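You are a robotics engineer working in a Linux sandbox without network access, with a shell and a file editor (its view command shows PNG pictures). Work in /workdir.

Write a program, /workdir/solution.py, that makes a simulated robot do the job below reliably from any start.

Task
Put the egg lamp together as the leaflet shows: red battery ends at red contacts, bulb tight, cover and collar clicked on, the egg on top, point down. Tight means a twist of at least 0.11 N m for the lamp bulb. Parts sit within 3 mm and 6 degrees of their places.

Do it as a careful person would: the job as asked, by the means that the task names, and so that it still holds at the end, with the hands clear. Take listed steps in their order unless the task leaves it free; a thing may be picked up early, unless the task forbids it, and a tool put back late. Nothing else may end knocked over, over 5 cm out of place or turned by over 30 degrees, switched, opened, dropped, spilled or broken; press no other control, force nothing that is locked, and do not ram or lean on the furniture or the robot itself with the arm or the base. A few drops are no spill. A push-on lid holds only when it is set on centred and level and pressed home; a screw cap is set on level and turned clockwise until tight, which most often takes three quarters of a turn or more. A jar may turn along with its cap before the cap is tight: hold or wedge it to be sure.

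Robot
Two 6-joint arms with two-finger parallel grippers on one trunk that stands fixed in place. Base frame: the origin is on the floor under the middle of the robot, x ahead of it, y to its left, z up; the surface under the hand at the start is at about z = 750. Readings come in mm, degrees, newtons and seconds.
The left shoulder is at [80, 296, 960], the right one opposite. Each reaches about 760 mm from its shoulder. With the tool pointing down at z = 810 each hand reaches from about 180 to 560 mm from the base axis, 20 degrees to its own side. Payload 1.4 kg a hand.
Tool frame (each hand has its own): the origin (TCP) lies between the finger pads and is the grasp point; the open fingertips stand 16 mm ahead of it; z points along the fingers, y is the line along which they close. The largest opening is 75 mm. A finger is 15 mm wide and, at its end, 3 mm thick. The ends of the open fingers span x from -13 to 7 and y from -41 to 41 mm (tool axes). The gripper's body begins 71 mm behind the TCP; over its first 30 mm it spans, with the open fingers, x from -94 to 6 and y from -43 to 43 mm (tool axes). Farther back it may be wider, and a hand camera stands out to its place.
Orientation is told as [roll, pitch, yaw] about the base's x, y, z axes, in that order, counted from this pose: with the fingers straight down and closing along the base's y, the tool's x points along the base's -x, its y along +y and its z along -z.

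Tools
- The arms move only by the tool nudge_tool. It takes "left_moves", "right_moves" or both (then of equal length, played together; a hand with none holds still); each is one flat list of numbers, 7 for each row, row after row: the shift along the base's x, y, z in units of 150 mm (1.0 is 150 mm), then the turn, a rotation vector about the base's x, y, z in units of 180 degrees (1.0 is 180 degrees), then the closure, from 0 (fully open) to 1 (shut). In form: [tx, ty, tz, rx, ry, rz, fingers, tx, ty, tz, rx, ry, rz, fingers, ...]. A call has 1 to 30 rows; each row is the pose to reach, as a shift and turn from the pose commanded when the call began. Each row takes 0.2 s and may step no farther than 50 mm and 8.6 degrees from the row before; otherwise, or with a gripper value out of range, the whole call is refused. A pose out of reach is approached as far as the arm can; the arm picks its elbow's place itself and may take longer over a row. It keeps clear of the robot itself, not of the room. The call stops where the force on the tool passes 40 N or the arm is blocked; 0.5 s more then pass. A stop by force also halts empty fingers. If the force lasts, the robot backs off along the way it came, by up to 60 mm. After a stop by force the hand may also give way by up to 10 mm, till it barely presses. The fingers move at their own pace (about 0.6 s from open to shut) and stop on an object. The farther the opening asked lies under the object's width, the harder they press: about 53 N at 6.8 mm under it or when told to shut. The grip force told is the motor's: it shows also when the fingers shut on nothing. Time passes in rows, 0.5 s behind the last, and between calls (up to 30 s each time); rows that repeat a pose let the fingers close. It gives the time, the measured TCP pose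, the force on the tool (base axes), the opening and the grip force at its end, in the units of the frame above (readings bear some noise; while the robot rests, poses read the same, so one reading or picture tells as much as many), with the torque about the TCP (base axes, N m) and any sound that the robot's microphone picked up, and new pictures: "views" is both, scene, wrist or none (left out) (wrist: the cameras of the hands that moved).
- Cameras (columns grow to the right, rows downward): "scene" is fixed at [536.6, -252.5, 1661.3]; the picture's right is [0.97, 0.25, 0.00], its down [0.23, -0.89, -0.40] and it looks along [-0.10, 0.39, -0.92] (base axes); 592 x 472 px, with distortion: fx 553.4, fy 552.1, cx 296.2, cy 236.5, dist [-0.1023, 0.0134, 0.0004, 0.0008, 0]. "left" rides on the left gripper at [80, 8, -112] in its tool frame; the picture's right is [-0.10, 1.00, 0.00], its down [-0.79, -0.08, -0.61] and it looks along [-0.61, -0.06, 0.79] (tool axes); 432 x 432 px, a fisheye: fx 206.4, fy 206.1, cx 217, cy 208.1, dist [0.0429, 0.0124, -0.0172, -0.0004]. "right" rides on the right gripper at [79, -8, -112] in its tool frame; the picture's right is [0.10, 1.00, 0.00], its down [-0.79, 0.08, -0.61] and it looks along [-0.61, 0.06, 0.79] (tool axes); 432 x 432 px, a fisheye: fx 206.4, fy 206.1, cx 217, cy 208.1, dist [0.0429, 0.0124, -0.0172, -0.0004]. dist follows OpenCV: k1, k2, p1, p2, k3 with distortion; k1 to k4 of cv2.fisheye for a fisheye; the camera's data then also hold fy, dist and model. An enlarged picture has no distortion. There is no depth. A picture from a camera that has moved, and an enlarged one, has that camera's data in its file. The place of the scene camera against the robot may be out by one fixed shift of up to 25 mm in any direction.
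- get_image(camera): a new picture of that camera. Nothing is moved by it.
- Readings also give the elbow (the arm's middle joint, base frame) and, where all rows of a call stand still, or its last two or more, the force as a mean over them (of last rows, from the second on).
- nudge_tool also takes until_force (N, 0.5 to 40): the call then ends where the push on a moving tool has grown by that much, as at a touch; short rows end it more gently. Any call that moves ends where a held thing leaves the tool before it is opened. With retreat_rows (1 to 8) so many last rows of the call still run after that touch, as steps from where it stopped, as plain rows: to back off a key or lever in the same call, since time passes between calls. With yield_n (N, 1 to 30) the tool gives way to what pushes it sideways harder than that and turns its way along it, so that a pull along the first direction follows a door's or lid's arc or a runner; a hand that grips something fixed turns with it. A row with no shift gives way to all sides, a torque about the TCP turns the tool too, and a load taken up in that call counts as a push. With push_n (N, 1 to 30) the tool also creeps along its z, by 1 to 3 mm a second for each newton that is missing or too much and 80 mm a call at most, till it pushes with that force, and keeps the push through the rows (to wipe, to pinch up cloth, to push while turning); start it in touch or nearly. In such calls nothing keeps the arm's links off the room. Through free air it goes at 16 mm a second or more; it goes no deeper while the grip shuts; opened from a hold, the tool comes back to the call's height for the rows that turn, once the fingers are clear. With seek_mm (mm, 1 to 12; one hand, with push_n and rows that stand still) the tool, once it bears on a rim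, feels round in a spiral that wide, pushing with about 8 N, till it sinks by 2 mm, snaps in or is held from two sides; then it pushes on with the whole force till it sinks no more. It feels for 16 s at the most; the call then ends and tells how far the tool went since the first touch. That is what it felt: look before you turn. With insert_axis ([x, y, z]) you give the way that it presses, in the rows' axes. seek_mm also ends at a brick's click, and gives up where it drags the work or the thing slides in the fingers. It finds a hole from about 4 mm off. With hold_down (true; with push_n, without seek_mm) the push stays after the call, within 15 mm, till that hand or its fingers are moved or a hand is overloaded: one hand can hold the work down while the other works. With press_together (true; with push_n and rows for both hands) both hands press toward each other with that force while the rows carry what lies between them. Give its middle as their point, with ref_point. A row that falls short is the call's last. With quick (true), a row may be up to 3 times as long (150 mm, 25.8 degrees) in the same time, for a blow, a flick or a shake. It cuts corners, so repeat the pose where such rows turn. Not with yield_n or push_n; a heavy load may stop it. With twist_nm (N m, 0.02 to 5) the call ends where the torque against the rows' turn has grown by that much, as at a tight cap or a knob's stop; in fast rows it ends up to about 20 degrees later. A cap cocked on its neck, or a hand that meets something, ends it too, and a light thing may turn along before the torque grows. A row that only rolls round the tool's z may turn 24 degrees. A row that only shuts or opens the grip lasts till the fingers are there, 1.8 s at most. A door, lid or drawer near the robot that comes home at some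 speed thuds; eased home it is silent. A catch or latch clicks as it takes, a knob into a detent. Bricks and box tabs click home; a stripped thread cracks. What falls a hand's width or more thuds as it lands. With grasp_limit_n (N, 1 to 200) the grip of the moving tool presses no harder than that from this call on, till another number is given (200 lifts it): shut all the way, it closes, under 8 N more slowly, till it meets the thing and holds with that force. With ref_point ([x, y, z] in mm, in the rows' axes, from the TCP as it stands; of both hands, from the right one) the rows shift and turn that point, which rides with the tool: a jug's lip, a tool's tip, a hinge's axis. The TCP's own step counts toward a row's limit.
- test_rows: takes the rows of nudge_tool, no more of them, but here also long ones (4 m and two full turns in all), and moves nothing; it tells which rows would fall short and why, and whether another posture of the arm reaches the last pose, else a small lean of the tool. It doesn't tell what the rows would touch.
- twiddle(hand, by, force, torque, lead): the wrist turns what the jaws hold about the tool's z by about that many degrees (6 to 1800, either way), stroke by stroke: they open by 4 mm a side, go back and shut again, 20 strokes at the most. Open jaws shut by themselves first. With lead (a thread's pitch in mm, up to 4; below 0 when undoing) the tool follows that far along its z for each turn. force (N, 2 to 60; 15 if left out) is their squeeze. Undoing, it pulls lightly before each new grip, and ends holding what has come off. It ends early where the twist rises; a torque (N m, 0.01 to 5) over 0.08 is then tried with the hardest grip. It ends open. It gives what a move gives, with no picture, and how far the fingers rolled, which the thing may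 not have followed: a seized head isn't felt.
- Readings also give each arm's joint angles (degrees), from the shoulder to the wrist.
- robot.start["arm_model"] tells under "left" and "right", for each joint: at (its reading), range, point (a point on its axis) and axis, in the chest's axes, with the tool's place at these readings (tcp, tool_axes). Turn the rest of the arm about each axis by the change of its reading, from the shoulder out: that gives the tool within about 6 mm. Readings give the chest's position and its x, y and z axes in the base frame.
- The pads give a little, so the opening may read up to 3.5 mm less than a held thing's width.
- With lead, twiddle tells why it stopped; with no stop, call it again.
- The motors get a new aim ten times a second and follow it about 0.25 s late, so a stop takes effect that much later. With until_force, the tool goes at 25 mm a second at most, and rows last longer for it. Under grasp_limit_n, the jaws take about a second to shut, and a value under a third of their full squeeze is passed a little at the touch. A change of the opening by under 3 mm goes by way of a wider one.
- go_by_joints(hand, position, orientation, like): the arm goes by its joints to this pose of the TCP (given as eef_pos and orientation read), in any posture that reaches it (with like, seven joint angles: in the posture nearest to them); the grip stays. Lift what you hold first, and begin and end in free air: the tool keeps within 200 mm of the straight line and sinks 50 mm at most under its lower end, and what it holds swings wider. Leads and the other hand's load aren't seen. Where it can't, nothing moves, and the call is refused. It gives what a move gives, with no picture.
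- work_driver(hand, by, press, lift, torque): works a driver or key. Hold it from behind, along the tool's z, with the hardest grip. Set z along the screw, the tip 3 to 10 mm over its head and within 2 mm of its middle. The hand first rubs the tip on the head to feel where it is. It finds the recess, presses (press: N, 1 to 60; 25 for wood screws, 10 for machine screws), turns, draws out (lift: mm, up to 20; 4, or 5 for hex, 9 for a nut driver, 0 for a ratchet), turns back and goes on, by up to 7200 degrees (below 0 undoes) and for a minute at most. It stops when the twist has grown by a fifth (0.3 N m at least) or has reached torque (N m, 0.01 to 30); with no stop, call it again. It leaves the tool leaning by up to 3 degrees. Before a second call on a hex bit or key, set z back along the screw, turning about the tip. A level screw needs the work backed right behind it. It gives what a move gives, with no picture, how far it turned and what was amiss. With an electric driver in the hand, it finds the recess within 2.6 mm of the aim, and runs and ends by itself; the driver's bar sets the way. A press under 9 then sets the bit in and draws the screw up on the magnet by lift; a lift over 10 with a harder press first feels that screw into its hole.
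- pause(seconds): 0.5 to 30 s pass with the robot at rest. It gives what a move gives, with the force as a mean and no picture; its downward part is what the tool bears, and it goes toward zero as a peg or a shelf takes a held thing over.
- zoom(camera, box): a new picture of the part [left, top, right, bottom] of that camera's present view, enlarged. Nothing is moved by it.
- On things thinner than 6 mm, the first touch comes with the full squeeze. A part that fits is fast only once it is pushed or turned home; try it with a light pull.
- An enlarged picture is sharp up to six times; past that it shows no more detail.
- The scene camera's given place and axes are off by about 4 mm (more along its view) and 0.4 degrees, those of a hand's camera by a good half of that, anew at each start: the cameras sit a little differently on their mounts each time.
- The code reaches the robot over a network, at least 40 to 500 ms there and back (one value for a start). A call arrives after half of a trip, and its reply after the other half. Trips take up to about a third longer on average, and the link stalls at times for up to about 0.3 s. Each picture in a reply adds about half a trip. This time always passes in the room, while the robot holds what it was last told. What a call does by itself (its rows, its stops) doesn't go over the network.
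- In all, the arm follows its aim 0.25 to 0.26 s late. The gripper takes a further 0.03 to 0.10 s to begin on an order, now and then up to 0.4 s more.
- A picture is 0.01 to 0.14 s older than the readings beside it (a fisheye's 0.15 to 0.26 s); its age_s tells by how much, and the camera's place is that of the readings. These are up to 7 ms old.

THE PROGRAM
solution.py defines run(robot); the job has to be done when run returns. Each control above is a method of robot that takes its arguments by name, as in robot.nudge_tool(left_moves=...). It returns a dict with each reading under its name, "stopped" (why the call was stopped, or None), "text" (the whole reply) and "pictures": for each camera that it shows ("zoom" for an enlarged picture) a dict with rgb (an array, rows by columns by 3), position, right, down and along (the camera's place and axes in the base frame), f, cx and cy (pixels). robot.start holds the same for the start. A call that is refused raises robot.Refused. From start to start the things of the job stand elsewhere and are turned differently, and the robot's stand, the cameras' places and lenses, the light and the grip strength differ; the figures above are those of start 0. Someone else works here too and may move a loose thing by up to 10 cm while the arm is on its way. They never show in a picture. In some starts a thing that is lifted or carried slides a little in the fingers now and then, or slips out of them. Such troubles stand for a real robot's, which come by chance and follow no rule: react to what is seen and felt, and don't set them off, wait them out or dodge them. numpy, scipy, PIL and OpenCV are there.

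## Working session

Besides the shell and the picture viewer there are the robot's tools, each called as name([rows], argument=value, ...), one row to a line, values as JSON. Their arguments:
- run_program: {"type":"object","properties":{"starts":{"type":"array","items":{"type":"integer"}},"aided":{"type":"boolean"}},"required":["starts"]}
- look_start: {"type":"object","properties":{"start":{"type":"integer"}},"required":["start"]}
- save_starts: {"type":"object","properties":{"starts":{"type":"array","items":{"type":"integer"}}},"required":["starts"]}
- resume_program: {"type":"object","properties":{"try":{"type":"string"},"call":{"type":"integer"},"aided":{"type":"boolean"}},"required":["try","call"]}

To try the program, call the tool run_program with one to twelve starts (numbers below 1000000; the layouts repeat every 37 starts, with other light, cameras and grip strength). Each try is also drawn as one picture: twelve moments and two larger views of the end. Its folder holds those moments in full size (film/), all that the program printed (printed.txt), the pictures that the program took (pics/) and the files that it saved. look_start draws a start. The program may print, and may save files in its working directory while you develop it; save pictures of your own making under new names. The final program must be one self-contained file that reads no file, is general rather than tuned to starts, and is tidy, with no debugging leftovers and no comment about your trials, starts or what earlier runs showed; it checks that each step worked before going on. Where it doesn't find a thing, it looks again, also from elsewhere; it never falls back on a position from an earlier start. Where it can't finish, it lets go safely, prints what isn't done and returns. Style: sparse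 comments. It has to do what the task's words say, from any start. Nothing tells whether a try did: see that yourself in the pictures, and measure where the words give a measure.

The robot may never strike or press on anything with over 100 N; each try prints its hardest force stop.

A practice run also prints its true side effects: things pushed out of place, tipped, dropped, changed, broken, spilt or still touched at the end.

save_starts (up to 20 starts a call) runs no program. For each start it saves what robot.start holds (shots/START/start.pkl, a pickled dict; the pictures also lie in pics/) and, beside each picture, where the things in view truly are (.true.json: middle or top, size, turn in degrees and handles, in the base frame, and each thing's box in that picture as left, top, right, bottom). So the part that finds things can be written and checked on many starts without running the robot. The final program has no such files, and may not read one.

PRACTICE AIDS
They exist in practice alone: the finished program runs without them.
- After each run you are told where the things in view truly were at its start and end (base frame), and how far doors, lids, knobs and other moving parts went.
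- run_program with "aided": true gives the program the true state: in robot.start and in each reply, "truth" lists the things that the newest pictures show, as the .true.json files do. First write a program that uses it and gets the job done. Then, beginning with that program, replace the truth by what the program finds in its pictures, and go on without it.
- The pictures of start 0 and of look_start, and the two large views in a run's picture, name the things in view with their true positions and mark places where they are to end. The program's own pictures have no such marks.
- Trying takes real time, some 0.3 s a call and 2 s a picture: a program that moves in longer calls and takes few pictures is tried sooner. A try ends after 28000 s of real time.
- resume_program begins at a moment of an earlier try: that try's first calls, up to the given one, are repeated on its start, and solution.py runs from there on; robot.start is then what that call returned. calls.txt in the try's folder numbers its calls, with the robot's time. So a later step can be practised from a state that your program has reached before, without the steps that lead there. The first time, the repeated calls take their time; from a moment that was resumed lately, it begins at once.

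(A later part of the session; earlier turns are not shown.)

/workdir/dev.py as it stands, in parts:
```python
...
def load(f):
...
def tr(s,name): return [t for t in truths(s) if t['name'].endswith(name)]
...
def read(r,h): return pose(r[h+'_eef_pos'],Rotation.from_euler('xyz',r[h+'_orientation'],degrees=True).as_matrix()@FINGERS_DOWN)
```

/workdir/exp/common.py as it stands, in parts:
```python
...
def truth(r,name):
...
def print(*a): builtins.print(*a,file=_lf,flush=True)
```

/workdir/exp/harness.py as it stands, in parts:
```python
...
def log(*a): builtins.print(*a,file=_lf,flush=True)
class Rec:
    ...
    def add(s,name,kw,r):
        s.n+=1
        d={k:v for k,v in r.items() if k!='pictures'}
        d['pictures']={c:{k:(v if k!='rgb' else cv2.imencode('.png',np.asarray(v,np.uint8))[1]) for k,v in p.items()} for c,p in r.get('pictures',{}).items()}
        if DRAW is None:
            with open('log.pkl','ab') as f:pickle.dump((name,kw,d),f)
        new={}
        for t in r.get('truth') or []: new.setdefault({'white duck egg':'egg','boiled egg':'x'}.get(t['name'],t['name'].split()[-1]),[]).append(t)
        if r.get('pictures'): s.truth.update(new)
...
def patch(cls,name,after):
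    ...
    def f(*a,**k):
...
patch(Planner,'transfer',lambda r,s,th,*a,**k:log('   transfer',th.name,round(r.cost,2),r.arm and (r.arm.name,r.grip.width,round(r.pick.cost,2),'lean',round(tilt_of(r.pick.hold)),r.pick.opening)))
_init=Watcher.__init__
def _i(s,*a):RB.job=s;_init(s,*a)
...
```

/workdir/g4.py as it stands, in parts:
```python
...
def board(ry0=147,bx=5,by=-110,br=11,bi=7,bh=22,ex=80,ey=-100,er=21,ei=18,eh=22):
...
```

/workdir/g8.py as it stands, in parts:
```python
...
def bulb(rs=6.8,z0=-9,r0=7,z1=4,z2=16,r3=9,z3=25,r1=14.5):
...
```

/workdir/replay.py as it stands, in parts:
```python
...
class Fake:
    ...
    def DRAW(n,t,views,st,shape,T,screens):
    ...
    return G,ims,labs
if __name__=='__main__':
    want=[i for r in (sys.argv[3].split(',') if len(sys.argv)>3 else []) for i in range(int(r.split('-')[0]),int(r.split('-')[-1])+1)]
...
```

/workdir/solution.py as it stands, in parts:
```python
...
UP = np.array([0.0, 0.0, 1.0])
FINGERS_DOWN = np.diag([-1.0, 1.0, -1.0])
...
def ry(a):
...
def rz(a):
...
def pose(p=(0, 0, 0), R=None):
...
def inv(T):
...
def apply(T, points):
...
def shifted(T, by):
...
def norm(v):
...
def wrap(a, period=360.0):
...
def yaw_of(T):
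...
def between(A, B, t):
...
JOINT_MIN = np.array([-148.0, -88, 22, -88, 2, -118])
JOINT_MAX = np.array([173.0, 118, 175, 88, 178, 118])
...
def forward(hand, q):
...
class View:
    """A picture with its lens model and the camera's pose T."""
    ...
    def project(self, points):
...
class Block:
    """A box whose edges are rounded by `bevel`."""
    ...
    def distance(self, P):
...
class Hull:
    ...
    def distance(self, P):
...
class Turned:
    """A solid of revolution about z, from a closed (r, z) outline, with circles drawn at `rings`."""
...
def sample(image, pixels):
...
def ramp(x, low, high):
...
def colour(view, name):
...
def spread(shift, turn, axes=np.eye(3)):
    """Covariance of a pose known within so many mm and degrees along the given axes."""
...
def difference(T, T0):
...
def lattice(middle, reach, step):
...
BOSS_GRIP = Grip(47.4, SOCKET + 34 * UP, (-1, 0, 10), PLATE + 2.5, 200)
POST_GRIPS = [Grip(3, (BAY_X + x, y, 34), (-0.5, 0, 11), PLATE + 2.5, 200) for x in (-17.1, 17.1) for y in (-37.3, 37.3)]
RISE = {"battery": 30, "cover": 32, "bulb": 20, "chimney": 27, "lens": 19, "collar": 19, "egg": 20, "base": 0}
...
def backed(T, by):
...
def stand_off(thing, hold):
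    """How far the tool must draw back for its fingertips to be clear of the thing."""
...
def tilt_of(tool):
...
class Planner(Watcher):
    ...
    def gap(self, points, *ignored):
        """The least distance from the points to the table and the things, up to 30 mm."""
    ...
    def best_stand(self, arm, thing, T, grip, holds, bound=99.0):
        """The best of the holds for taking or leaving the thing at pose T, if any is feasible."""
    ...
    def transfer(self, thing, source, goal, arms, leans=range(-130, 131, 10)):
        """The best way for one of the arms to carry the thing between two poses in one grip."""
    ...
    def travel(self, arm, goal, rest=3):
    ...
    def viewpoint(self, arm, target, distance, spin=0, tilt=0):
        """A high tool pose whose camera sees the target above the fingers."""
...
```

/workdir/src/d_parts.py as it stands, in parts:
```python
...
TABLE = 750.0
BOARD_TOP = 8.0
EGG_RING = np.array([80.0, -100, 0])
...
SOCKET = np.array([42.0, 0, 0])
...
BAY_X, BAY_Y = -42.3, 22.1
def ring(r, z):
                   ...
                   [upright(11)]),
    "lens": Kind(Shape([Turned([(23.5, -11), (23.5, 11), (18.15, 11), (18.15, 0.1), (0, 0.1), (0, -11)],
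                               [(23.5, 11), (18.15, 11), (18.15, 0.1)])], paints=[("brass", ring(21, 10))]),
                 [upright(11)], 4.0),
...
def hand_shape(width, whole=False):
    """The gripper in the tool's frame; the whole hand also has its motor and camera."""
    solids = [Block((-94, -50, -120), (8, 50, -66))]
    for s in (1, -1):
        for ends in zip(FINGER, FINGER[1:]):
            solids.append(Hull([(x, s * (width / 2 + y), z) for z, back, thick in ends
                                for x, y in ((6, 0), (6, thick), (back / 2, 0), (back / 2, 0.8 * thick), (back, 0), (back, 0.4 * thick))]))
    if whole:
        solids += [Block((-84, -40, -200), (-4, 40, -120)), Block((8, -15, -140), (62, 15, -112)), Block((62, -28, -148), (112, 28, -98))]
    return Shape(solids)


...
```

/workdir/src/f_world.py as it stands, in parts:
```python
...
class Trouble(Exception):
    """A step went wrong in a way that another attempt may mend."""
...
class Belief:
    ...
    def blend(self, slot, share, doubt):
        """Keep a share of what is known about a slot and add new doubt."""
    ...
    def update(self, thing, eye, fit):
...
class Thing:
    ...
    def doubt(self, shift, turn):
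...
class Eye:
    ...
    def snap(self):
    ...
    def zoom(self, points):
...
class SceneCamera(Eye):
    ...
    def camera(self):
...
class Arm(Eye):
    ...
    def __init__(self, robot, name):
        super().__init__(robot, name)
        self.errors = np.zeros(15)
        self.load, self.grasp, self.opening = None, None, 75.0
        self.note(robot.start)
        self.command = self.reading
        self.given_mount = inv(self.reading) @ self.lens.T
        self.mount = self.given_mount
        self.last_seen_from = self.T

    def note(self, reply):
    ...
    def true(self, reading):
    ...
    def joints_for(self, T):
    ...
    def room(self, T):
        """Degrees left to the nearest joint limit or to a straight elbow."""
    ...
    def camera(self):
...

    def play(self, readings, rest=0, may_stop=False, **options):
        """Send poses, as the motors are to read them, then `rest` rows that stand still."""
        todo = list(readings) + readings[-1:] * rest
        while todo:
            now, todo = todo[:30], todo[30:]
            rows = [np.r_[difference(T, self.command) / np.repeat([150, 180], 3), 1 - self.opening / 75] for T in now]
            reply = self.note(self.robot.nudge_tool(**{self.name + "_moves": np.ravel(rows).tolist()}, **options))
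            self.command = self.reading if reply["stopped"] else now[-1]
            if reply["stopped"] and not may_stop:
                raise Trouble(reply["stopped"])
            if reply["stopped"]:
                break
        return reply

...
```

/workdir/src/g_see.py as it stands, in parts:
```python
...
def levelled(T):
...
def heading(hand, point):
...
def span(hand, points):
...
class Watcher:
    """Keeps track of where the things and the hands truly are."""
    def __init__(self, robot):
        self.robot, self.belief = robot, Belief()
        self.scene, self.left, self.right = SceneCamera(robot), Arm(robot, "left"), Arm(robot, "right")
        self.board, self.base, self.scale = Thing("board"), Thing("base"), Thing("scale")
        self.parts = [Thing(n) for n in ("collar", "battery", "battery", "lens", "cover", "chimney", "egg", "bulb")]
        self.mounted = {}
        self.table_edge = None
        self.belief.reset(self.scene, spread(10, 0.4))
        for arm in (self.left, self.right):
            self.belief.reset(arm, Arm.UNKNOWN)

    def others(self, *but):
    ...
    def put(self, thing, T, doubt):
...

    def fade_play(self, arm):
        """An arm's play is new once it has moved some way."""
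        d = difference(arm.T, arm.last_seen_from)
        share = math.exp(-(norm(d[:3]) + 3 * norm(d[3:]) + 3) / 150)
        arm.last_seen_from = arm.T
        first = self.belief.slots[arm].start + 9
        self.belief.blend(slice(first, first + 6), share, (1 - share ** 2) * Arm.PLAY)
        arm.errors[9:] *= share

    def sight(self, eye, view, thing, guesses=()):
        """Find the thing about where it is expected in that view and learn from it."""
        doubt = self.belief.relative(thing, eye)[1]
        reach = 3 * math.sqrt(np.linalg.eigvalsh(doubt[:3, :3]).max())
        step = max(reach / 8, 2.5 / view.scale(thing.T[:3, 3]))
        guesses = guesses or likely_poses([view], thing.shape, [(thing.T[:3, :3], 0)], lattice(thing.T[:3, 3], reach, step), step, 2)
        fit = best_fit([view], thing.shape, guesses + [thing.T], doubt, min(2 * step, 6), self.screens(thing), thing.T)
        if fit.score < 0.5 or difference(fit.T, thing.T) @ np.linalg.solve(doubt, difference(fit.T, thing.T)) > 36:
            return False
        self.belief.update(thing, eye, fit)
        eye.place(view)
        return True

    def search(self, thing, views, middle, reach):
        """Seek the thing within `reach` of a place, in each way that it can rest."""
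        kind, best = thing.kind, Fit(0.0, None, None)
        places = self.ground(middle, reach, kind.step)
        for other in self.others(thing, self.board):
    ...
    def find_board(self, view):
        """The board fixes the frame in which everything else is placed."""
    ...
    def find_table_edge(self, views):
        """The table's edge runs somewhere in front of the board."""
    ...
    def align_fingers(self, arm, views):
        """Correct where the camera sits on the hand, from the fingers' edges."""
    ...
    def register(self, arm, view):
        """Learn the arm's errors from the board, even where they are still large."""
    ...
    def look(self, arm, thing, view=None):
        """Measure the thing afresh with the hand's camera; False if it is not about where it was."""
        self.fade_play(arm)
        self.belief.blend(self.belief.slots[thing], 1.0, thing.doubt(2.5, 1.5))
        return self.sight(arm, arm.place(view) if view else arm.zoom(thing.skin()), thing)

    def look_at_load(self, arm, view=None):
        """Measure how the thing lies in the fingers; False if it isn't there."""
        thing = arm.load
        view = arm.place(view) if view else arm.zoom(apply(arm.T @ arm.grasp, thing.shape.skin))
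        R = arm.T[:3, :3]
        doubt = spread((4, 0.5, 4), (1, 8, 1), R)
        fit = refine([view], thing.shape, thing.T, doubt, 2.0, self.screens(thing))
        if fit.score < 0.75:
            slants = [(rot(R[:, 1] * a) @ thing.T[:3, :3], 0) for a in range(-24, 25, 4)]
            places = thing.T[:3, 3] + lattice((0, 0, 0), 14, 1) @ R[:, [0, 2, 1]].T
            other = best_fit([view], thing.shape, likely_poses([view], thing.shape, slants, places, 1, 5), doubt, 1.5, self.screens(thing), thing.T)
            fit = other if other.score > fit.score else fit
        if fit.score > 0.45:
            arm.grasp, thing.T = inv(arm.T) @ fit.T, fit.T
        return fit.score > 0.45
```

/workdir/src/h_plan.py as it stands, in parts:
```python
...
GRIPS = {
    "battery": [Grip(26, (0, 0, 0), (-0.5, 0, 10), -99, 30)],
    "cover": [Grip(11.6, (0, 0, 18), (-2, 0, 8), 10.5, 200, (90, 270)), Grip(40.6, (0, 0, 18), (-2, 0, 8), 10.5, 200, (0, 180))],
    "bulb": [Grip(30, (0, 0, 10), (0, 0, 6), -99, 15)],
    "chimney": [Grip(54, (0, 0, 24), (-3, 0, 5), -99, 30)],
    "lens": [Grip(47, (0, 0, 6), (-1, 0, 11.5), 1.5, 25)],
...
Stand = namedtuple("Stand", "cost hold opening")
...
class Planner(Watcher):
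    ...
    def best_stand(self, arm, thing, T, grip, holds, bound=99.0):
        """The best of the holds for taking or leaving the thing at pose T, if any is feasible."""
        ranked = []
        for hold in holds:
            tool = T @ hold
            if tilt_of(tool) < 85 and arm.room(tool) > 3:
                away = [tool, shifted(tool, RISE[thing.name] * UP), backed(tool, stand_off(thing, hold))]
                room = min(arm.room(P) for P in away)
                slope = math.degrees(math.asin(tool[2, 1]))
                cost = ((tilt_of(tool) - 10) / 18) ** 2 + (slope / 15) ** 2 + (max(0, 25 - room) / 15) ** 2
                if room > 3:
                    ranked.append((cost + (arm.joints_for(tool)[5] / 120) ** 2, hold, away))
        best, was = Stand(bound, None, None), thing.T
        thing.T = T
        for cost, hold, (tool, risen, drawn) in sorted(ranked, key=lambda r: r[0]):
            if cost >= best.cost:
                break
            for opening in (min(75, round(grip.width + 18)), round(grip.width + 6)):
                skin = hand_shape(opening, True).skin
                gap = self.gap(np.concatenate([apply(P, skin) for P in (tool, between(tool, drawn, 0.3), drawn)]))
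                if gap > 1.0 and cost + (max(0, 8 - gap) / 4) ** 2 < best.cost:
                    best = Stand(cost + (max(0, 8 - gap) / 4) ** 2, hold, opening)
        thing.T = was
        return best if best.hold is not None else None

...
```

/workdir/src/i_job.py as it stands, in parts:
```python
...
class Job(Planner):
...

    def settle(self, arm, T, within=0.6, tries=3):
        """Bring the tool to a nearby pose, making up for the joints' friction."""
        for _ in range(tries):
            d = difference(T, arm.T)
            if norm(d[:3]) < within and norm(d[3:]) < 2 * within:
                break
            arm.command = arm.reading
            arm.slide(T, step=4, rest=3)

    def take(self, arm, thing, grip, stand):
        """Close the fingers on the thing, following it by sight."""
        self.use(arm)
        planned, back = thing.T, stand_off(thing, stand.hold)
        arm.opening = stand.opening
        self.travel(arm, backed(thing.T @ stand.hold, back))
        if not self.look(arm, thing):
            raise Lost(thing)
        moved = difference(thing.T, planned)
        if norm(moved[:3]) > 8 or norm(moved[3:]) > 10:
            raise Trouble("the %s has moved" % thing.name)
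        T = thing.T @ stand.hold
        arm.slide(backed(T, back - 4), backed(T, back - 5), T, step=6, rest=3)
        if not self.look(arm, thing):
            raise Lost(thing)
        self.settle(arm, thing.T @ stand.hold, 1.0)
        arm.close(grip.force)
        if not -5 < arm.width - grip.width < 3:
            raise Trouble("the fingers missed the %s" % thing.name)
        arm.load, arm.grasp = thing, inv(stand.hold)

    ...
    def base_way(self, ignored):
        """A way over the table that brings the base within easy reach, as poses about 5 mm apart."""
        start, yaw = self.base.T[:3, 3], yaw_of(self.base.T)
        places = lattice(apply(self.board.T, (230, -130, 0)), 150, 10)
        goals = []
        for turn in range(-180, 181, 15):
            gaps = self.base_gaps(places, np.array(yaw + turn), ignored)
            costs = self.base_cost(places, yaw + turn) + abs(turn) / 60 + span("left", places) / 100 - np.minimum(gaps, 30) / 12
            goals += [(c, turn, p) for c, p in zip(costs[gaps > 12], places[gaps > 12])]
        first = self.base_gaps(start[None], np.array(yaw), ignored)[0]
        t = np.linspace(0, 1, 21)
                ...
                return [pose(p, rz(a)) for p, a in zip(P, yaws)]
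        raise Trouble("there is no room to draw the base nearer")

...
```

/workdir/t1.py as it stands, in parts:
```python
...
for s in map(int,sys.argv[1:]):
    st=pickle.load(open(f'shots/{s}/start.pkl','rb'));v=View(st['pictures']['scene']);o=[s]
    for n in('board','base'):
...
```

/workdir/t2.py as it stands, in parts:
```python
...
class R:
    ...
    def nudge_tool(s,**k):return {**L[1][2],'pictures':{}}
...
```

```bash
cd /workdir && python3 - <<'E'
import re
p='src/f_world.py';s=open(p).read()
a=s.index("    def play(self");
s=s[:a]+'''    def reading_for(self, q):
        return forward(self.name, np.clip(q, JOINT_MIN - (2, 2, 5, 2, 2, 2), JOINT_MAX + 2))

    def play(self, readings, rest=0, may_stop=False, **options):
        """Send poses, as the motors are to read them, then `rest` rows that stand still."""
        todo = list(readings) + readings[-1:] * rest
        while todo:
            now, todo = todo[:30], todo[30:]
            rows = [np.r_[difference(T, self.command) / np.repeat([150, 180], 3), 1 - self.opening / 75] for T in now]
            reply = self.note(self.robot.nudge_tool(**{self.name + "_moves": np.ravel(rows).tolist()}, **options))
            self.command = self.reading if reply["stopped"] or "push_n" in options else now[-1]
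            if reply["stopped"] and not may_stop:
                raise Trouble(reply["stopped"])
            if reply["stopped"]:
                break
        return reply

    def slide(self, *way, step=8.0, **options):
        """Move the tool along straight lines, `step` mm to a row."""
        poses = [self.aim]
        for B in way:
            A = poses[-1]
            d = difference(B, A)
            n = 1 + int(max(norm(d[:3]) / step, norm(d[3:]) / min(0.6 * step, 7)))
            poses += [between(A, B, (i + 1) / n) for i in range(n)]
        return self.play([self.reading_for(self.joints_for(T)) for T in poses[1:]], **options)

    def swing(self, A, B, step):
        """Readings along the straight way in joint space between two tool poses, eased at both ends."""
        a, b = self.joints_for(A), self.joints_for(B)
        probes = [forward(self.name, q) for q in np.linspace(a, b, 7)]
        d = np.array([difference(Q, P) for P, Q in zip(probes, probes[1:])]) * 6
        n = max(np.linalg.norm(d[:, :3], axis=1).max() / step, np.linalg.norm(d[:, 3:], axis=1).max() / min(0.5 * step, 7.5))
        pace = np.convolve(np.ones(1 + int(n)), np.ones(1 if n < 0.3 else 3))
        return [self.reading_for(a + t * (b - a)) for t in np.cumsum(pace) / pace.sum()]

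    def settle(self, T, within=0.7, tries=3):
        """Bring the free tool to a nearby pose, making up for the joints' friction."""
        for attempt in range(tries):
            d = difference(T, self.T)
            if norm(d[:3]) < within and norm(d[3:]) < 2 * within:
                break
            if attempt:
                self.command = between(self.command, self.reading, 0.6)
            self.slide(T, step=4, rest=4)

    def relax(self):
        """Take the strain out of the arm by aiming at where it is."""
        if norm(difference(self.command, self.reading)) > 2:
            self.play([between(self.command, self.reading, t) for t in (0.35, 0.7, 1.0)], 1)

    def open(self, width, rest=2):
        self.load, self.opening = None, min(width, 75.0)
        return self.play([self.command], rest)

    def close(self, force):
        self.opening = 0.0
        return self.play([self.command], 3, grasp_limit_n=force)
'''
s=s.replace("self.load, self.grasp, self.opening = None, None, 75.0","self.load, self.grip, self.grasp, self.opening = None, None, None, 75.0")
open(p,'w').write(s)

p='src/d_parts.py';s=open(p).read()
s=s.replace('''    """The gripper in the tool's frame; the whole hand also has its motor and camera."""''','''    """The gripper in the tool's frame; the whole hand also has its motor and camera, with room to spare."""''')
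s=s.replace("solids += [Block((-84, -40, -200), (-4, 40, -120)), Block((8, -15, -140), (62, 15, -112)), Block((62, -28, -148), (112, 28, -98))]",
"solids += [Block((-98, -54, -200), (10, 54, -62)), Block((10, -20, -145), (57, 20, -105)), Block((57, -34, -152), (116, 34, -93))]")
s=s.replace("Turned([(23.5, -11), (23.5, 11), (18.15, 11), (18.15, 0.1), (0, 0.1), (0, -11)],\n                               [(23.5, 11),","Turned([(23.55, -11), (23.55, 11), (18.15, 11), (18.15, 0.1), (0, 0.1), (0, -11)],\n                               [(23.55, 11),")
open(p,'w').write(s)

p='src/g_see.py';s=open(p).read()
s=s.replace('''        self.belief.update(thing, eye, fit)
        eye.place(view)
''','''        self.belief.update(thing, eye, fit)
        eye.place(view)
        if thing is self.base and not self.mounted:
            self.read_contacts(view)
        if thing in self.mounted:
            self.mounted[thing] = inv(self.base.T) @ thing.T
        self.carry_mounted()
''')
s=s.replace('''    def fade_play(''','''    def carry_mounted(self):
        for part, place in self.mounted.items():
            part.T = self.base.T @ place

    def read_contacts(self, view):
        """Gather, for each battery bay, how much redder its +x contact looks than the other."""
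        for bay in self.redness:
            tabs = np.array([[(BAY_X + end * 27.8, bay * BAY_Y + y, z) for y in (-3, 3) for z in (36, 44)] for end in (1, -1)])
            red = sample(colour(view, "red"), view.project(apply(self.base.T, tabs)))[..., 0].mean(1)
            self.redness[bay] += red[0] - red[1]

    def fade_play(''')
s=s.replace("        self.mounted = {}\n","        self.mounted = {}\n        self.redness = {1: 0.0, -1: 0.0}\n")
s=s.replace('''        self.belief.blend(self.belief.slots[thing], 1.0, thing.doubt(2.5, 1.5))
''','''        self.belief.blend(self.belief.slots[thing], float(thing not in self.mounted), thing.doubt(2.5, 1.5))
''')
s=s.replace("doubt = spread((4, 0.5, 4), (1, 8, 1), R)","doubt = spread((3, 0.7, 3), (2, 8, 2), R)")
open(p,'w').write(s)

s=open('src/i_job.py').read()
head=s[:s.index("    def settle(")]
open('tmp/i_job_old.py','w').write(s)
E
git init -q 2>/dev/null; git add -A src exp *.py mk.sh >/dev/null 2>&1; git commit -qm wip 2>&1 | tail -1; rm src/i_job.py
cat > src/i_survey.py <<'E'


# ---------------------------------------------------------------- moving the cameras about

PARKED = {"left": np.array([-30.0, -3, 108, 70, 90, -50]), "right": np.array([-25.0, -3, 108, 70, 90, -50])}


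class Lost(Trouble):
    def __init__(self, thing):
        super().__init__("the %s is not where it was" % thing.name)
        self.thing = thing


class Surveyor(Planner):
    """Takes the hands' cameras to where they find things."""

    def park(self, arm):
        goal = arm.true(forward(arm.name, PARKED[arm.name]))
        if norm(difference(goal, arm.aim)) > 15:
            self.travel(arm, goal, 0)

    def use(self, arm):
        self.park(self.left if arm is self.right else self.right)

    def calibrate(self, arm):
        """Look at the board from several postures; returns the views that could be placed."""
        middle, beside = self.board.T[:3, 3], apply(self.board.T, (130, -70, 0))
        if arm is self.left:
            stops = [(middle, 330, 0, 0), (middle, 270, 70, 0), (middle, 300, 0, 25), (middle, 270, -70, 0)]
        else:
            stops = [(middle, 330, 0, 0), (middle, 270, -70, 0), (beside, 300, 0, 25), (beside, 270, 60, 0)]
        stops += [(middle, 350, 35, 10), (middle, 350, -35, 10), (middle, 280, 0, 0)]
        self.use(arm)
        waiting, placed, fingers, aligned = [View(self.robot.start["pictures"][arm.name])], [], [], False
        for i, stop in enumerate(stops):
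            if i > 3 and len(placed) > 3:
                break
            self.travel(arm, self.viewpoint(arm, *stop), 4)
            waiting.append(arm.snap())
            if not aligned:
                fingers.append(arm.zoom(apply(arm.T, [(6, 41, 15), (6, -41, 15), (6, 45, -11), (6, -45, -11)])))
                aligned = i > 0 and self.align_fingers(arm, fingers)
            while aligned and waiting:
                view = waiting.pop(0)
                if self.register(arm, view):
                    placed.append(view)
                    if self.base.T is not None:
                        self.sight(arm, view, self.base)
        if len(placed) < 3:
            raise Trouble("the %s hand's camera does not find the board" % arm.name)
        return placed[-4:]

    def survey(self):
        for arm in (self.left, self.right):
            self.park(arm)
        view = self.scene.snap()
        if not self.find_board(view):
            raise Trouble("the board is not in sight")
        middle = self.board.T[:3, 3]
        self.search(self.base, [view], middle, 480)
        views = self.calibrate(self.left)
        near = self.calibrate(self.right) + [self.scene.place(view)]
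        self.find_table_edge(near)
        self.search(self.scale, near[-3:], apply(self.board.T, (450, -50, 0)), 220)
        for part in self.parts:
            self.search(part, views + near, middle, 380)
        for thing in [self.base] + self.parts:
            if thing.T is None:
                self.refind(thing)

    def refind(self, thing):
        """Seek a thing that has moved, first near its old place and then from other viewpoints."""
        middle = (self.board if thing.T is None else thing).T[:3, 3].copy()
        middle[2], thing.T = TABLE, None
        arm = min((self.left, self.right), key=lambda a: span(a.name, middle))
        self.use(arm)
        views = []
        for spin, reach in ((-30, 0), (30, 150), (0, 420)):
            self.travel(arm, self.viewpoint(arm, middle, 280, spin))
            views.append(arm.snap())
            if reach and self.search(thing, views + [self.scene.snap()], middle, reach):
                self.carry_mounted()
                return
        raise Trouble("the %s is not to be found" % thing.name)
E
cat > src/j_hands.py <<'E'


# ---------------------------------------------------------------- handling things

FINGERTIP = np.array([5.0, 0, 16])


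def spins_of(thing):
    """The turns about its own axis that leave the thing looking the same."""
    return (0, 180) if thing.name == "cover" else range(0, 360, 5)


class Handler(Surveyor):
    """Takes, sets down, presses and turns things."""

    def take(self, arm, thing, grip, stand):
        """Close the fingers on the thing, following it by sight."""
        self.use(arm)
        planned, back = thing.T, stand_off(thing, stand.hold)
        arm.opening = stand.opening
        self.travel(arm, backed(thing.T @ stand.hold, back))
        if not self.look(arm, thing):
            raise Lost(thing)
        moved = difference(thing.T, planned)
        if norm(moved[:3]) > 8 or norm(moved[3:]) > 10:
            raise Trouble("the %s has moved" % thing.name)
        T = thing.T @ stand.hold
        arm.settle(backed(T, back - 3), 3.5)
        arm.slide(T, step=5, rest=4)
        self.look(arm, thing)
        arm.settle(thing.T @ stand.hold, 1.2)
        grasp = inv(arm.T) @ thing.T
        arm.close(grip.force)
        if not -5 < arm.width - grip.width < 3:
            raise Trouble("the fingers missed the %s" % thing.name)
        arm.load, arm.grip, arm.grasp = thing, grip, shifted(grasp, (0, -apply(grasp, grip.point)[1], 0))

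    def release(self, arm, opening):
        thing, hold = arm.load, inv(arm.grasp)
        arm.relax()
        self.put(thing, arm.T @ arm.grasp, thing.doubt(1, 2))
        arm.open(opening)
        arm.slide(backed(arm.aim, stand_off(thing, hold)), step=5, rest=2)

    def pick(self, thing, transfer):
        arm = transfer.arm
        self.take(arm, thing, transfer.grip, transfer.pick)
        self.mounted.pop(thing, None)
        arm.slide(shifted(arm.aim, RISE[thing.name] * UP), step=6, rest=2)
        if not self.look_at_load(arm):
            raise Lost(thing)

    def leaving_stand(self, arm, goal):
        holds = [pose(R=rz(a)) @ inv(arm.grasp) for a in spins_of(arm.load)]
        return self.best_stand(arm, arm.load, goal, arm.grip, holds)

    def set_down(self, arm, support, place, stand, rise):
        """Lower the held thing by sight to a place in the support's frame; returns how high it stays."""
        thing, place = arm.load, place @ stand.hold @ arm.grasp

        def tool(height):
            return shifted(support.T @ place, height * UP) @ inv(arm.grasp)

        self.travel(arm, tool(rise + 4))
        for attempt in range(5):
            view = arm.zoom(np.r_[apply(arm.T @ arm.grasp, thing.shape.skin), apply(support.T @ pose(place[:3, 3]), ring(60, -20))])
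            if not self.look_at_load(arm, view):
                raise Lost(thing)
            if not self.look(arm, support, view):
                raise Lost(support)
            off = difference(thing.T, support.T @ place)
            if attempt and norm(off[:2]) < 0.8 and norm(off[3:]) < 2:
                break
            arm.settle(tool(rise - 5))
        arm.slide(tool(-1.0), step=2.5, rest=3)
        return (arm.T @ arm.grasp)[2, 3] - (support.T @ place)[2, 3]

    def press(self, arm, point, opening, force):
        """Press straight down on both sides of a point, with the fingertips under the wrist; True at a click."""
        R = rz(heading(arm.name, point)) @ ry(-11) @ FINGERS_DOWN
        T = pose(point - R @ FINGERTIP, R)
        arm.opening = opening
        self.travel(arm, shifted(T, 26 * UP))
        arm.slide(shifted(T, 3 * UP), step=5, rest=3)
        arm.settle(shifted(T, 3 * UP), 1.0)
        reply = arm.play([arm.command], 11, True, push_n=force)
        arm.slide(shifted(T, 26 * UP), step=6, rest=3)
        return "click" in reply["text"]
E
cat > src/k_base.py <<'E'


# ---------------------------------------------------------------- bringing the base within reach

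class Mover(Handler):
    """Slides the base over the table to where the right hand can work on it."""

    def obstacles(self, things):
        """Points, as complex numbers, that the sliding base must keep clear of."""
        points = [P[P[:, 2] < TABLE + 45] for P in (t.skin() for t in things)]
        points.append(apply(self.table_edge, np.outer(np.arange(-200, 600, 10), [1, 0, 0]) + (0, 8, 0)))
        return np.unique((np.concatenate(points)[:, :2] / 4).round() @ [4, 4j])

    def base_gaps(self, sockets, yaws, obstacles):
        """How far the base would be from the obstacles, with its socket at each of these places."""
        at = sockets[:, :2] @ [1, 1j]
        near = obstacles[abs(obstacles - at.mean()) < 360]
        local = (near - at[:, None]) * np.exp(-1j * np.radians(yaws))[..., None] + SOCKET[0]
        x, y = abs(local.real) - 85, abs(local.imag) - 57.5
        gaps = (np.hypot(np.maximum(x, 0), np.maximum(y, 0)) + np.minimum(np.maximum(x, y), 0)).min(1)
        return np.minimum(gaps, apply(inv(self.table_edge), sockets)[:, 1] - 40)

    def base_cost(self, sockets, yaw):
        bays = sockets + rz(yaw)[:, 0] * (BAY_X - SOCKET[0])
        return (np.maximum(span("right", sockets) - 425, 0) / 25) ** 2 + (np.maximum(span("right", bays) - 440, 0) / 40) ** 2

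    def base_way(self, things):
        """A way among these things that brings the base within easy reach, and what its end costs."""
        start, yaw, obstacles = apply(self.base.T, SOCKET), yaw_of(self.base.T), self.obstacles(things)
        places = lattice(apply(self.board.T, (230, -130, 0)), 170, 10)
        goals = []
        for turn in range(-180, 181, 15):
            gaps = self.base_gaps(places, np.array(yaw + turn), obstacles)
            costs = self.base_cost(places, yaw + turn) + abs(turn) / 60 + span("left", places) / 100 - np.minimum(gaps, 30) / 12
            goals += [(c, turn, p) for c, p in zip(costs[gaps > 12], places[gaps > 12])]
        first = self.base_gaps(start[None], np.array(yaw), obstacles)[0]
        t = np.linspace(0, 1, 21)
        for cost, turn, goal in sorted(goals, key=lambda g: g[0])[:150:3]:
            ways = []
            for via in lattice((start + goal) / 2, 60, 30):
                for delay, early, late in ((0, 0.4, 1), (0.3, 0, 1), (1, 0.25, 0.75), (2, 0, 0.5)):
                    P = np.outer((1 - t) ** 2, start) + np.outer(2 * t * (1 - t), via) + np.outer(t * t, goal)
                    yaws = yaw + turn * ramp(t, early, late)
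                    spare = (self.base_gaps(P, yaws, obstacles) - np.minimum(first - 1 + 20 * t, 6))[1:].min()
                    ways.append((min(spare, 6) - norm(via - (start + goal) / 2) / 60 - delay, spare, P, yaws))
            _, spare, P, yaws = max(ways, key=lambda w: w[0])
            if spare > 0:
                return cost, [pose(p, rz(a)) @ pose(-SOCKET) for p, a in zip(P, yaws)]
        return math.inf, None

    def drag_base(self, way, grips, most_lean):
        """Slide the base as far along the way as one grip allows; False if no grip reaches it."""
        arm, base, options = self.right, self.base, []
        for grip in grips:
            for hold in (hold_pose(grip, lean, spin) for lean in range(0, most_lean + 1, 5) for spin in grip.spins):
                count = next((i for i, T in enumerate(way) if min(arm.room(backed(T @ hold, 25)), arm.room(T @ hold)) < min(4 + i, 10)), len(way))
                stand = count > len(way) / 4 and self.best_stand(arm, base, base.T, grip, [hold])
                if stand:
                    options.append((stand.cost + 8 * (1 - count / len(way)), grip, stand, count))
        for _, grip, stand, count in sorted(options, key=lambda o: o[0]):
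            skin = hand_shape(stand.opening, True).skin
            count = next((i for i, T in enumerate(way[:count]) if self.gap(apply(T @ stand.hold, skin), base, *self.mounted) < 1), count)
            if count > len(way) / 4:
                self.take(arm, base, grip, stand)
                arm.slide(*[T @ stand.hold for T in way[1:count]], step=10, rest=2)
                self.release(arm, stand.opening)
                self.put(base, levelled(base.T), base.doubt(6, 5))
                self.carry_mounted()
                if not self.look(arm, base, arm.snap()):
                    raise Lost(base)
                return True
        return False

    def tow_base(self):
        """Pull a far base a little way in by whatever part of it is nearest."""
        start, obstacles = apply(self.base.T, SOCKET), self.obstacles(self.others(self.base, *self.mounted))
        inward, steps = heading("right", self.base.T[:3, 3]) + 180, np.arange(0, 81, 10)

        def merit(a):
            return min(20, self.base_gaps(start + np.outer(steps, rz(inward + a)[:, 0]), np.array(yaw_of(self.base.T)), obstacles)[2:].min()) - abs(a) / 8

        pull = rz(inward + max(range(-50, 51, 10), key=merit))[:, 0]
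        if not self.drag_base([shifted(self.base.T, pull * d) for d in steps], [BOSS_GRIP] + POST_GRIPS, 55):
            raise Trouble("the base is out of reach")
E
cat > src/l_job.py <<'E'


# ---------------------------------------------------------------- the job

HOMES = {"cover": pose((BAY_X, 0, 52)), "bulb": pose(SOCKET + 56 * UP), "chimney": pose(SOCKET + 65 * UP),
         "lens": pose(SOCKET + 104 * UP), "collar": pose(SOCKET + 115 * UP), "egg": pose(SOCKET + 145 * UP)}


class Job(Mover):

    def draw_base_near(self):
        for _ in range(6):
            try:
                loose = [p for p in self.parts if p not in self.mounted]
                cost, way = self.base_way(self.others(self.base, *self.mounted))
                free_cost, free_way = self.base_way(self.others(self.base, *self.parts))
                if free_way is None:
                    raise Trouble("there is no room to draw the base nearer")
                now, then = (self.base_cost(apply(T, [SOCKET]), yaw_of(T))[0] for T in (self.base.T, free_way[-1]))
                if now < then + 1.5:
                    return
                if free_cost < cost - 2.5:
                    self.set_aside(min(loose, key=lambda p: min(self.base.shape.bounds.distance(apply(inv(T), p.skin())).min() for T in free_way)))
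                elif not self.drag_base(way, [BOSS_GRIP], 35):
                    self.tow_base()
            except Lost as lost:
                self.refind(lost.thing)

    def resting_places(self, part):
        """Free places on the board, in its frame, where the part can be left for a while."""
        if part.name == "egg":
            return [pose(EGG_RING + 38.5 * UP)]
        places = []
        for p in sorted(lattice((0, 0, BOARD_TOP), 170, 15), key=lambda p: span("right", apply(self.board.T, p))):
            if len(places) < 4 and abs(p[0]) < 85 and abs(p[1]) < 115 and all(norm(p[:2] - T[:2, 3]) > 25 for T in places):
                for R, height in part.kind.rests[0][::3]:
                    T = pose(p + height * UP, R)
                    skin = apply(self.board.T @ T, part.shape.skin)
                    if self.gap(skin[skin[:, 2] > TABLE + 19], part) > 10:
                        places.append(T)
        return places

    def set_aside(self, part, goal=None, bound=99.0):
        """Move the part to the resting place from which the goal is best reached; False if that costs more than the bound."""
        arms, options = (self.right, self.left), []
        for place in self.resting_places(part):
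            first = self.transfer(part, part.T, self.board.T @ place, arms)
            then = 0 if goal is None or not first.arm else self.transfer(part, self.board.T @ place, goal, arms[:1]).cost
            options.append((first.cost + then, first, place))
        cost, first, place = min(options, key=lambda o: o[0], default=(bound, None, None))
        if cost >= bound:
            return False
        self.pick(part, first)
        stand = self.leaving_stand(first.arm, self.board.T @ place)
        self.set_down(first.arm, self.board, place, stand, 15)
        self.release(first.arm, stand.opening)
        return True

    def fetch(self, part, home):
        """Take the part up in a grip in which it can be left at its home; returns the arm."""
        direct = self.transfer(part, part.T, self.base.T @ home, (self.right, self.left))
        if direct.cost > 4 and self.set_aside(part, self.base.T @ home, direct.cost - 3):
            direct = self.transfer(part, part.T, self.base.T @ home, (self.right, self.left))
        if not direct.arm:
            raise Trouble("no hand can bring the %s to its place" % part.name)
        self.pick(part, direct)
        return direct.arm

    def steps(self):
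        named = {part.name: part for part in self.parts}
        bays = [pose((BAY_X, bay * BAY_Y, 39.6), ry(math.copysign(90, red))) for bay, red in self.redness.items()]
        batteries = [part for part in self.parts if part.name == "battery"]
        return list(zip(batteries, bays)) + [(named[name], home) for name, home in HOMES.items()]

    def check(self, arm, part):
        """Measure how the part sits on the base."""
        view = arm.zoom(np.r_[part.skin(), self.base.skin()])
        if not self.look(arm, self.base, view):
            raise Lost(self.base)
        if not self.look(arm, part, view):
            raise Lost(part)

    def mount(self, part, home):
        arm = self.fetch(part, home)
        stand = self.leaving_stand(arm, self.base.T @ home)
        self.set_down(arm, self.base, home, stand, RISE[part.name])
        self.release(arm, stand.opening)
        self.mounted[part] = inv(self.base.T) @ part.T
        self.check(arm, part)
E
python3 - <<'E'
p='/workdir/exp/harness.py';s=open(p).read()
s=s.replace("_init=Watcher.__init__",'''patch(Handler,'set_down',lambda r,s,arm,sup,place,*a,**k:log('  ',RB.n,'SET',arm.load.name,'high',round(r,1),'at',(inv(sup.T)@arm.T@arm.grasp)[:3,3],'want',place[:3,3]))
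patch(Job,'check',lambda r,s,arm,part,*a,**k:log('  ',RB.n,'CHECK',part.name,r,s.mounted[part][:3,3],s.mounted[part][:3,2]*57.3,'TRUE',truerel(part)))
patch(Mover,'base_way',lambda r,s,*a:log('   way',round(r[0],1),r[1] and (r[1][-1][:2,3],round(yaw_of(r[1][0])),round(yaw_of(r[1][-1])))))
def truerel(th):
    if 'base' not in RB.truth or th.name not in RB.truth:return ''
    b=RB.truth['base'][0];B=inv(pose(b['centre'][:2]+[750],rz(b['yaw'])))
    return [(apply(B,t['centre']).round(1).tolist(),t['tilt'],wrap(t['yaw']-b['yaw'])) for t in RB.truth[th.name]]
def members(j): return [j.scene,j.left,j.right,j.board,j.base,j.scale]+j.parts
def checkpoint(j,tag):
    M=members(j);ix=M.index
    st=dict(P=j.belief.P,slots={ix(m):v for m,v in j.belief.slots.items()},mounted={ix(m):v for m,v in j.mounted.items()},
        job={k:v for k,v in vars(j).items() if k in('redness','table_edge')},board=RB.board,
        lens={c:{**{k:v for k,v in p.items() if k!='rgb'},'shape':np.shape(p['rgb'])} for c,p in RB.first['pictures'].items()},
        M=[{k:v for k,v in vars(m).items() if k in('T','errors','opening','command','given_mount','mount','last_seen_from')} for m in M])
    log('CHECKPOINT',tag,RB.n)
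    if DRAW is None:pickle.dump(st,open(f'state_{RB.n}.pkl','wb'))
def start_job(rb):
    "a fresh job, or the saved one when resuming"
    if 'STATE' not in globals():
        rb.first=rb.start;return Job(rb),False
    import base64,zlib
    st=pickle.loads(zlib.decompress(base64.b64decode(STATE)))
    rb.first=rb.start={**rb.start,'pictures':{c:{**p,'rgb':np.zeros(p['shape'],np.uint8)} for c,p in st['lens'].items()}};rb.board=st['board']
    j=Job(rb);M=members(j);j.belief.P=st['P'];j.belief.slots={M[i]:v for i,v in st['slots'].items()};j.mounted={M[i]:v for i,v in st['mounted'].items()}
    vars(j).update(st['job'])
    for m,d in zip(M,st['M']):vars(m).update(d)
    return j,True
_init=Watcher.__init__''')
open(p,'w').write(s)
E
cat > mk.sh <<'E'
#!/bin/sh
# mk.sh [exp] [statefile] -> solution.py with harness ; mk.sh final -> clean
cd /workdir
if [ "$1" = final ]; then cat src/*.py > solution.py; else cat src/*.py exp/harness.py ${1:+exp/$1.py} > solution.py; fi
[ -n "$2" ] && python3 -c "import base64,zlib;print('STATE=',base64.b64encode(zlib.compress(open('$2','rb').read())))" >> solution.py
python3 -m py_compile solution.py
E
cat > t3.py <<'E'
# planner feasibility on saved layouts, with true places
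import sys
from dev import *
def world(s):
    st=pickle.load(open(f'shots/{s}/start.pkl','rb'))
    class R: start=st
    j=Job(R)
    def flat(t):return pose(t['centre'][:2]+[750],rz(t['yaw']))
    for th in (j.board,j.base,j.scale):
        t=tr(s,th.name)
        if t:th.T=flat(t[0])
    j.table_edge=pose((170,30,750),rz(-45))
    j.table_edge=pose(apply(j.board.T,(0,-230,0)),rz(-45))
    k=0
    for p in j.parts:
        t=tr(s,p.name)
        if not t: print('missing',p.name);continue
        t=t[k if p.name=='battery' else 0] if p.name!='egg' else tr(s,'duck egg')[0];k+=p.name=='battery'
        p.T=pose(t['centre'],rz(t['yaw'])@(ry(90) if p.name=='battery' else ry(t['tilt']) if p.name=='egg' else np.eye(3)))
    j.redness={1:-1,-1:1}
    return j
def show(t): return f'{t.cost:.1f} {t.arm and t.arm.name[0]} lean {t.arm and round(tilt_of(t.pick.hold))}'
if __name__=='__main__':
  for s in map(int,sys.argv[1:]):
    j=world(s);t0=time.time()
    c,w=j.base_way(j.others(j.base));fc,fw=j.base_way(j.others(j.base,*j.parts));w=fw if fc<c-2.5 else w
    print(s,'cost %.1f %.1f'%(c,fc),'from',j.base.T[:2,3].round(),round(yaw_of(j.base.T)),'to',w[-1][:2,3].round(),round(yaw_of(w[-1])),'sock',round(span('right',apply(j.base.T,SOCKET))),round(span('right',apply(w[-1],SOCKET))),'t%.0f'%(time.time()-t0))
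    j.base.T=w[-1];out=[]
    if fc<c-2.5: j.parts[6].T=j.board.T@pose(EGG_RING+38.5*UP)
    for p,home in j.steps():
        t0=time.time();t=j.transfer(p,p.T,j.base.T@home,(j.right,j.left));o=f'{p.name} {show(t)}'
        if t.cost>4:
            R=[(j.transfer(p,p.T,j.board.T@pl,(j.right,j.left)),j.transfer(p,j.board.T@pl,j.base.T@home,(j.right,))) for pl in j.resting_places(p)]
            if R: a,b=min(R,key=lambda r:r[0].cost+r[1].cost);o+=f' [relay {show(a)} + {show(b)}]'
        out.append(o+' t%.0f'%(time.time()-t0));p.T=j.base.T@home;j.mounted[p]=home
    print('   ','; '.join(out),flush=True)
E
export OMP_NUM_THREADS=1; (timeout 500 python3 t3.py 0 1 3 12 > tmp/o1.txt 2>&1 &  timeout 500 python3 t3.py 14 16 18 2 > tmp/o2.txt 2>&1; wait); cat tmp/o1.txt tmp/o2.txt
```

```text
bash: line 177: git: command not found
0 cost 6.2 6.2 from [619. -14.] 12 to [ 478. -135.] 132 sock 669 436 t1
    battery 1.9 r lean 100 t1; battery 1.5 r lean 80 t1; cover 9.1 r lean 40 [relay 3.6 l lean 10 + 3.8 r lean 10] t1; bulb 0.0 r lean 10 t0; chimney 2.5 l lean 30 t0; lens 2.7 l lean 30 t0; collar 1.6 r lean 20 t1; egg 0.3 r lean 10 t0
1 cost 5.5 5.5 from [642. -62.] -142 to [ 474. -143.] 128 sock 588 432 t1
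    battery 2.3 r lean 100 t1; battery 1.4 r lean 80 t1; cover 13.5 l lean 50 [relay 3.6 l lean 10 + 3.6 r lean 10] t2; bulb 0.0 r lean 10 t0; chimney 2.5 l lean 30 t0; lens 0.2 r lean 10 t0; collar 3.5 l lean 30 t1; egg 0.2 r lean 10 t0
3 cost 11.2 8.7 from [658. -38.] -144 to [488. -96.] 141 sock 612 458 t1
    battery 5.9 r lean 90 [relay 1.7 l lean 100 + 2.1 r lean 100] t10; battery 3.5 r lean 70 t1; cover 9.6 l lean 40 [relay 3.6 l lean 10 + 7.7 r lean 30] t3; bulb 0.0 r lean 10 t0; chimney 0.7 l lean 20 t0; lens 0.8 r lean 20 t0; collar 1.6 r lean 20 t1; egg 0.6 r lean 20 t0
12 cost 27.1 24.6 from [708.  -8.] 34 to [ 567. -138.] 139 sock 752 512 t1
    battery 3.4 r lean 100 t1; battery 5.9 r lean 70 [relay 1.7 l lean 100 + 9.6 r lean 70] t7; cover 99.0 None lean None [relay 3.8 l lean 10 + 7.1 r lean 30] t2; bulb 0.6 r lean 20 t0; chimney 5.6 l lean 40 [relay 0.6 l lean 20 + 2.5 r lean 30] t2; lens 2.7 r lean 30 t0; collar 4.9 r lean 30 [relay 2.4 l lean 10 + 1.6 r lean 20] t6; egg 0.7 r lean 20 t0
14 cost 47.0 10.7 from [ 646. -102.] -160 to [ 523. -163.] 140 sock 577 461 t1
    battery 1.2 r lean 100 t1; battery 2.3 r lean 70 t1; cover 13.5 r lean 50 [relay 3.7 l lean 10 + 4.2 r lean 20] t1; bulb 0.0 r lean 10 t0; chimney 5.6 l lean 40 [relay 0.6 l lean 20 + 0.2 r lean 10] t1; lens 0.8 r lean 20 t0; collar 1.6 r lean 20 t1; egg 0.6 r lean 20 t0
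16 cost 12.0 12.0 from [602.  -1.] 71 to [494. -80.] 131 sock 651 478 t1
    battery 1.3 r lean 100 t1; battery 3.6 r lean 80 t1; cover 9.5 l lean 40 [relay 3.8 l lean 10 + 5.9 r lean 20] t2; bulb 0.0 r lean 10 t0; chimney 0.6 l lean 20 t0; lens 0.9 l lean 20 t0; collar 1.8 l lean 20 t1; egg 0.6 r lean 20 t0
18 cost 9.1 4.5 from [595. -75.] -120 to [ 454. -128.] -135 sock 548 392 t1
    battery 2.0 r lean 100 t1; battery 1.1 r lean 80 t1; cover 6.2 l lean 30 [relay 3.8 l lean 10 + 3.6 r lean 10] t2; bulb 0.2 r lean 10 t0; chimney 2.5 l lean 30 t0; lens 2.4 r lean 20 t0; collar 0.7 r lean 10 t1; egg 0.0 r lean 10 t0
2 cost 6.2 5.8 from [540. -84.] 56 to [ 481. -138.] 131 sock 563 438 t1
    battery 1.9 r lean 100 t1; battery 1.5 r lean 80 t1; cover 6.3 r lean 30 [relay 3.8 l lean 10 + 3.7 r lean 10] t2; bulb 0.0 r lean 10 t0; chimney 2.5 l lean 30 t0; lens 2.7 l lean 30 t0; collar 1.6 r lean 20 t1; egg 0.8 r lean 20 t1
```

```bash
cd /workdir && python3 - <<'E'
p='src/h_plan.py';s=open(p).read()
old=s[s.index("        best, was = Stand(bound"):s.index("        return best if best.hold")]
new='''        best = Stand(bound, None, None)
        for cost, hold, (tool, risen, drawn) in sorted(ranked, key=lambda r: r[0]):
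            if cost >= best.cost:
                break
            for opening in (min(75, round(grip.width + 18)), round(grip.width + 7)):
                skin = hand_shape(opening, True).skin
                gap = self.gap(np.concatenate([apply(P, skin) for P in (tool, between(tool, drawn, 0.3), drawn)]), thing)
                total = cost + (max(0, 8 - min(gap, opening - grip.width - 2)) / 4) ** 2
                if gap > 1.0 and total < best.cost and thing.shape.distance(apply(hold, skin)).min() > -0.5:
                    best = Stand(total, hold, opening)
'''
s=s.replace(old,new);open(p,'w').write(s)
p='src/k_base.py';s=open(p).read()
s=s.replace("+ (0, 8, 0)))","- (0, 8, 0)))");open(p,'w').write(s)
E
cat > exp/e6.py <<'E'
def screw(j,bulb):
    arm=j.right;grip=GRIPS['bulb'][0]._replace(force=25)
    for stroke in range(4):
        bulb.T=pose(bulb.T[:3,3],bulb.T[:3,:3]);T=bulb.T
        def reach(spin):
            return next((a for a in range(0,360,10) if arm.room(T@hold_pose(grip,0,spin-a))<8),360)
        spin=max(range(0,360,10),key=reach);n=reach(spin)//30
        j.take(arm,bulb,grip,Stand(0,hold_pose(grip,0,spin),48))
        c=pose(apply(j.base.T,SOCKET))
        for k in range(n):
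            A=arm.aim
            r=arm.slide(*[c@pose(R=rz(-a))@inv(c)@A for a in range(6,31,6)],step=12,rest=0,may_stop=True,push_n=3,twist_nm=0.25)
            log('   TW',r['right_wrist_torque'])
            if r['stopped']:break
        j.release(arm,48);j.check(arm,bulb)
        if r['stopped']:break
def experiment(robot):
    j,resumed=start_job(robot)
    if not resumed:
        j.survey();checkpoint(j,'survey');j.draw_base_near();checkpoint(j,'base')
    log('red',j.redness)
    for part,home in j.steps():
        if part in j.mounted:continue
        if part.name=='bulb':home=pose(SOCKET+62*UP)
        j.mount(part,home);checkpoint(j,part.name)
        if part.name in('cover','collar'):
            j.use(j.right)
            for F in (15,28):
                c=j.press(j.right,apply(part.T,UP*(7.8 if part.name=='cover' else 11)),50 if part.name=='cover' else 43,F);j.check(j.right,part)
                if c:break
        if part.name=='bulb':screw(j,part)
    j.park(j.right);j.park(j.left)
E
./mk.sh e6
```

```text
(no output)
```

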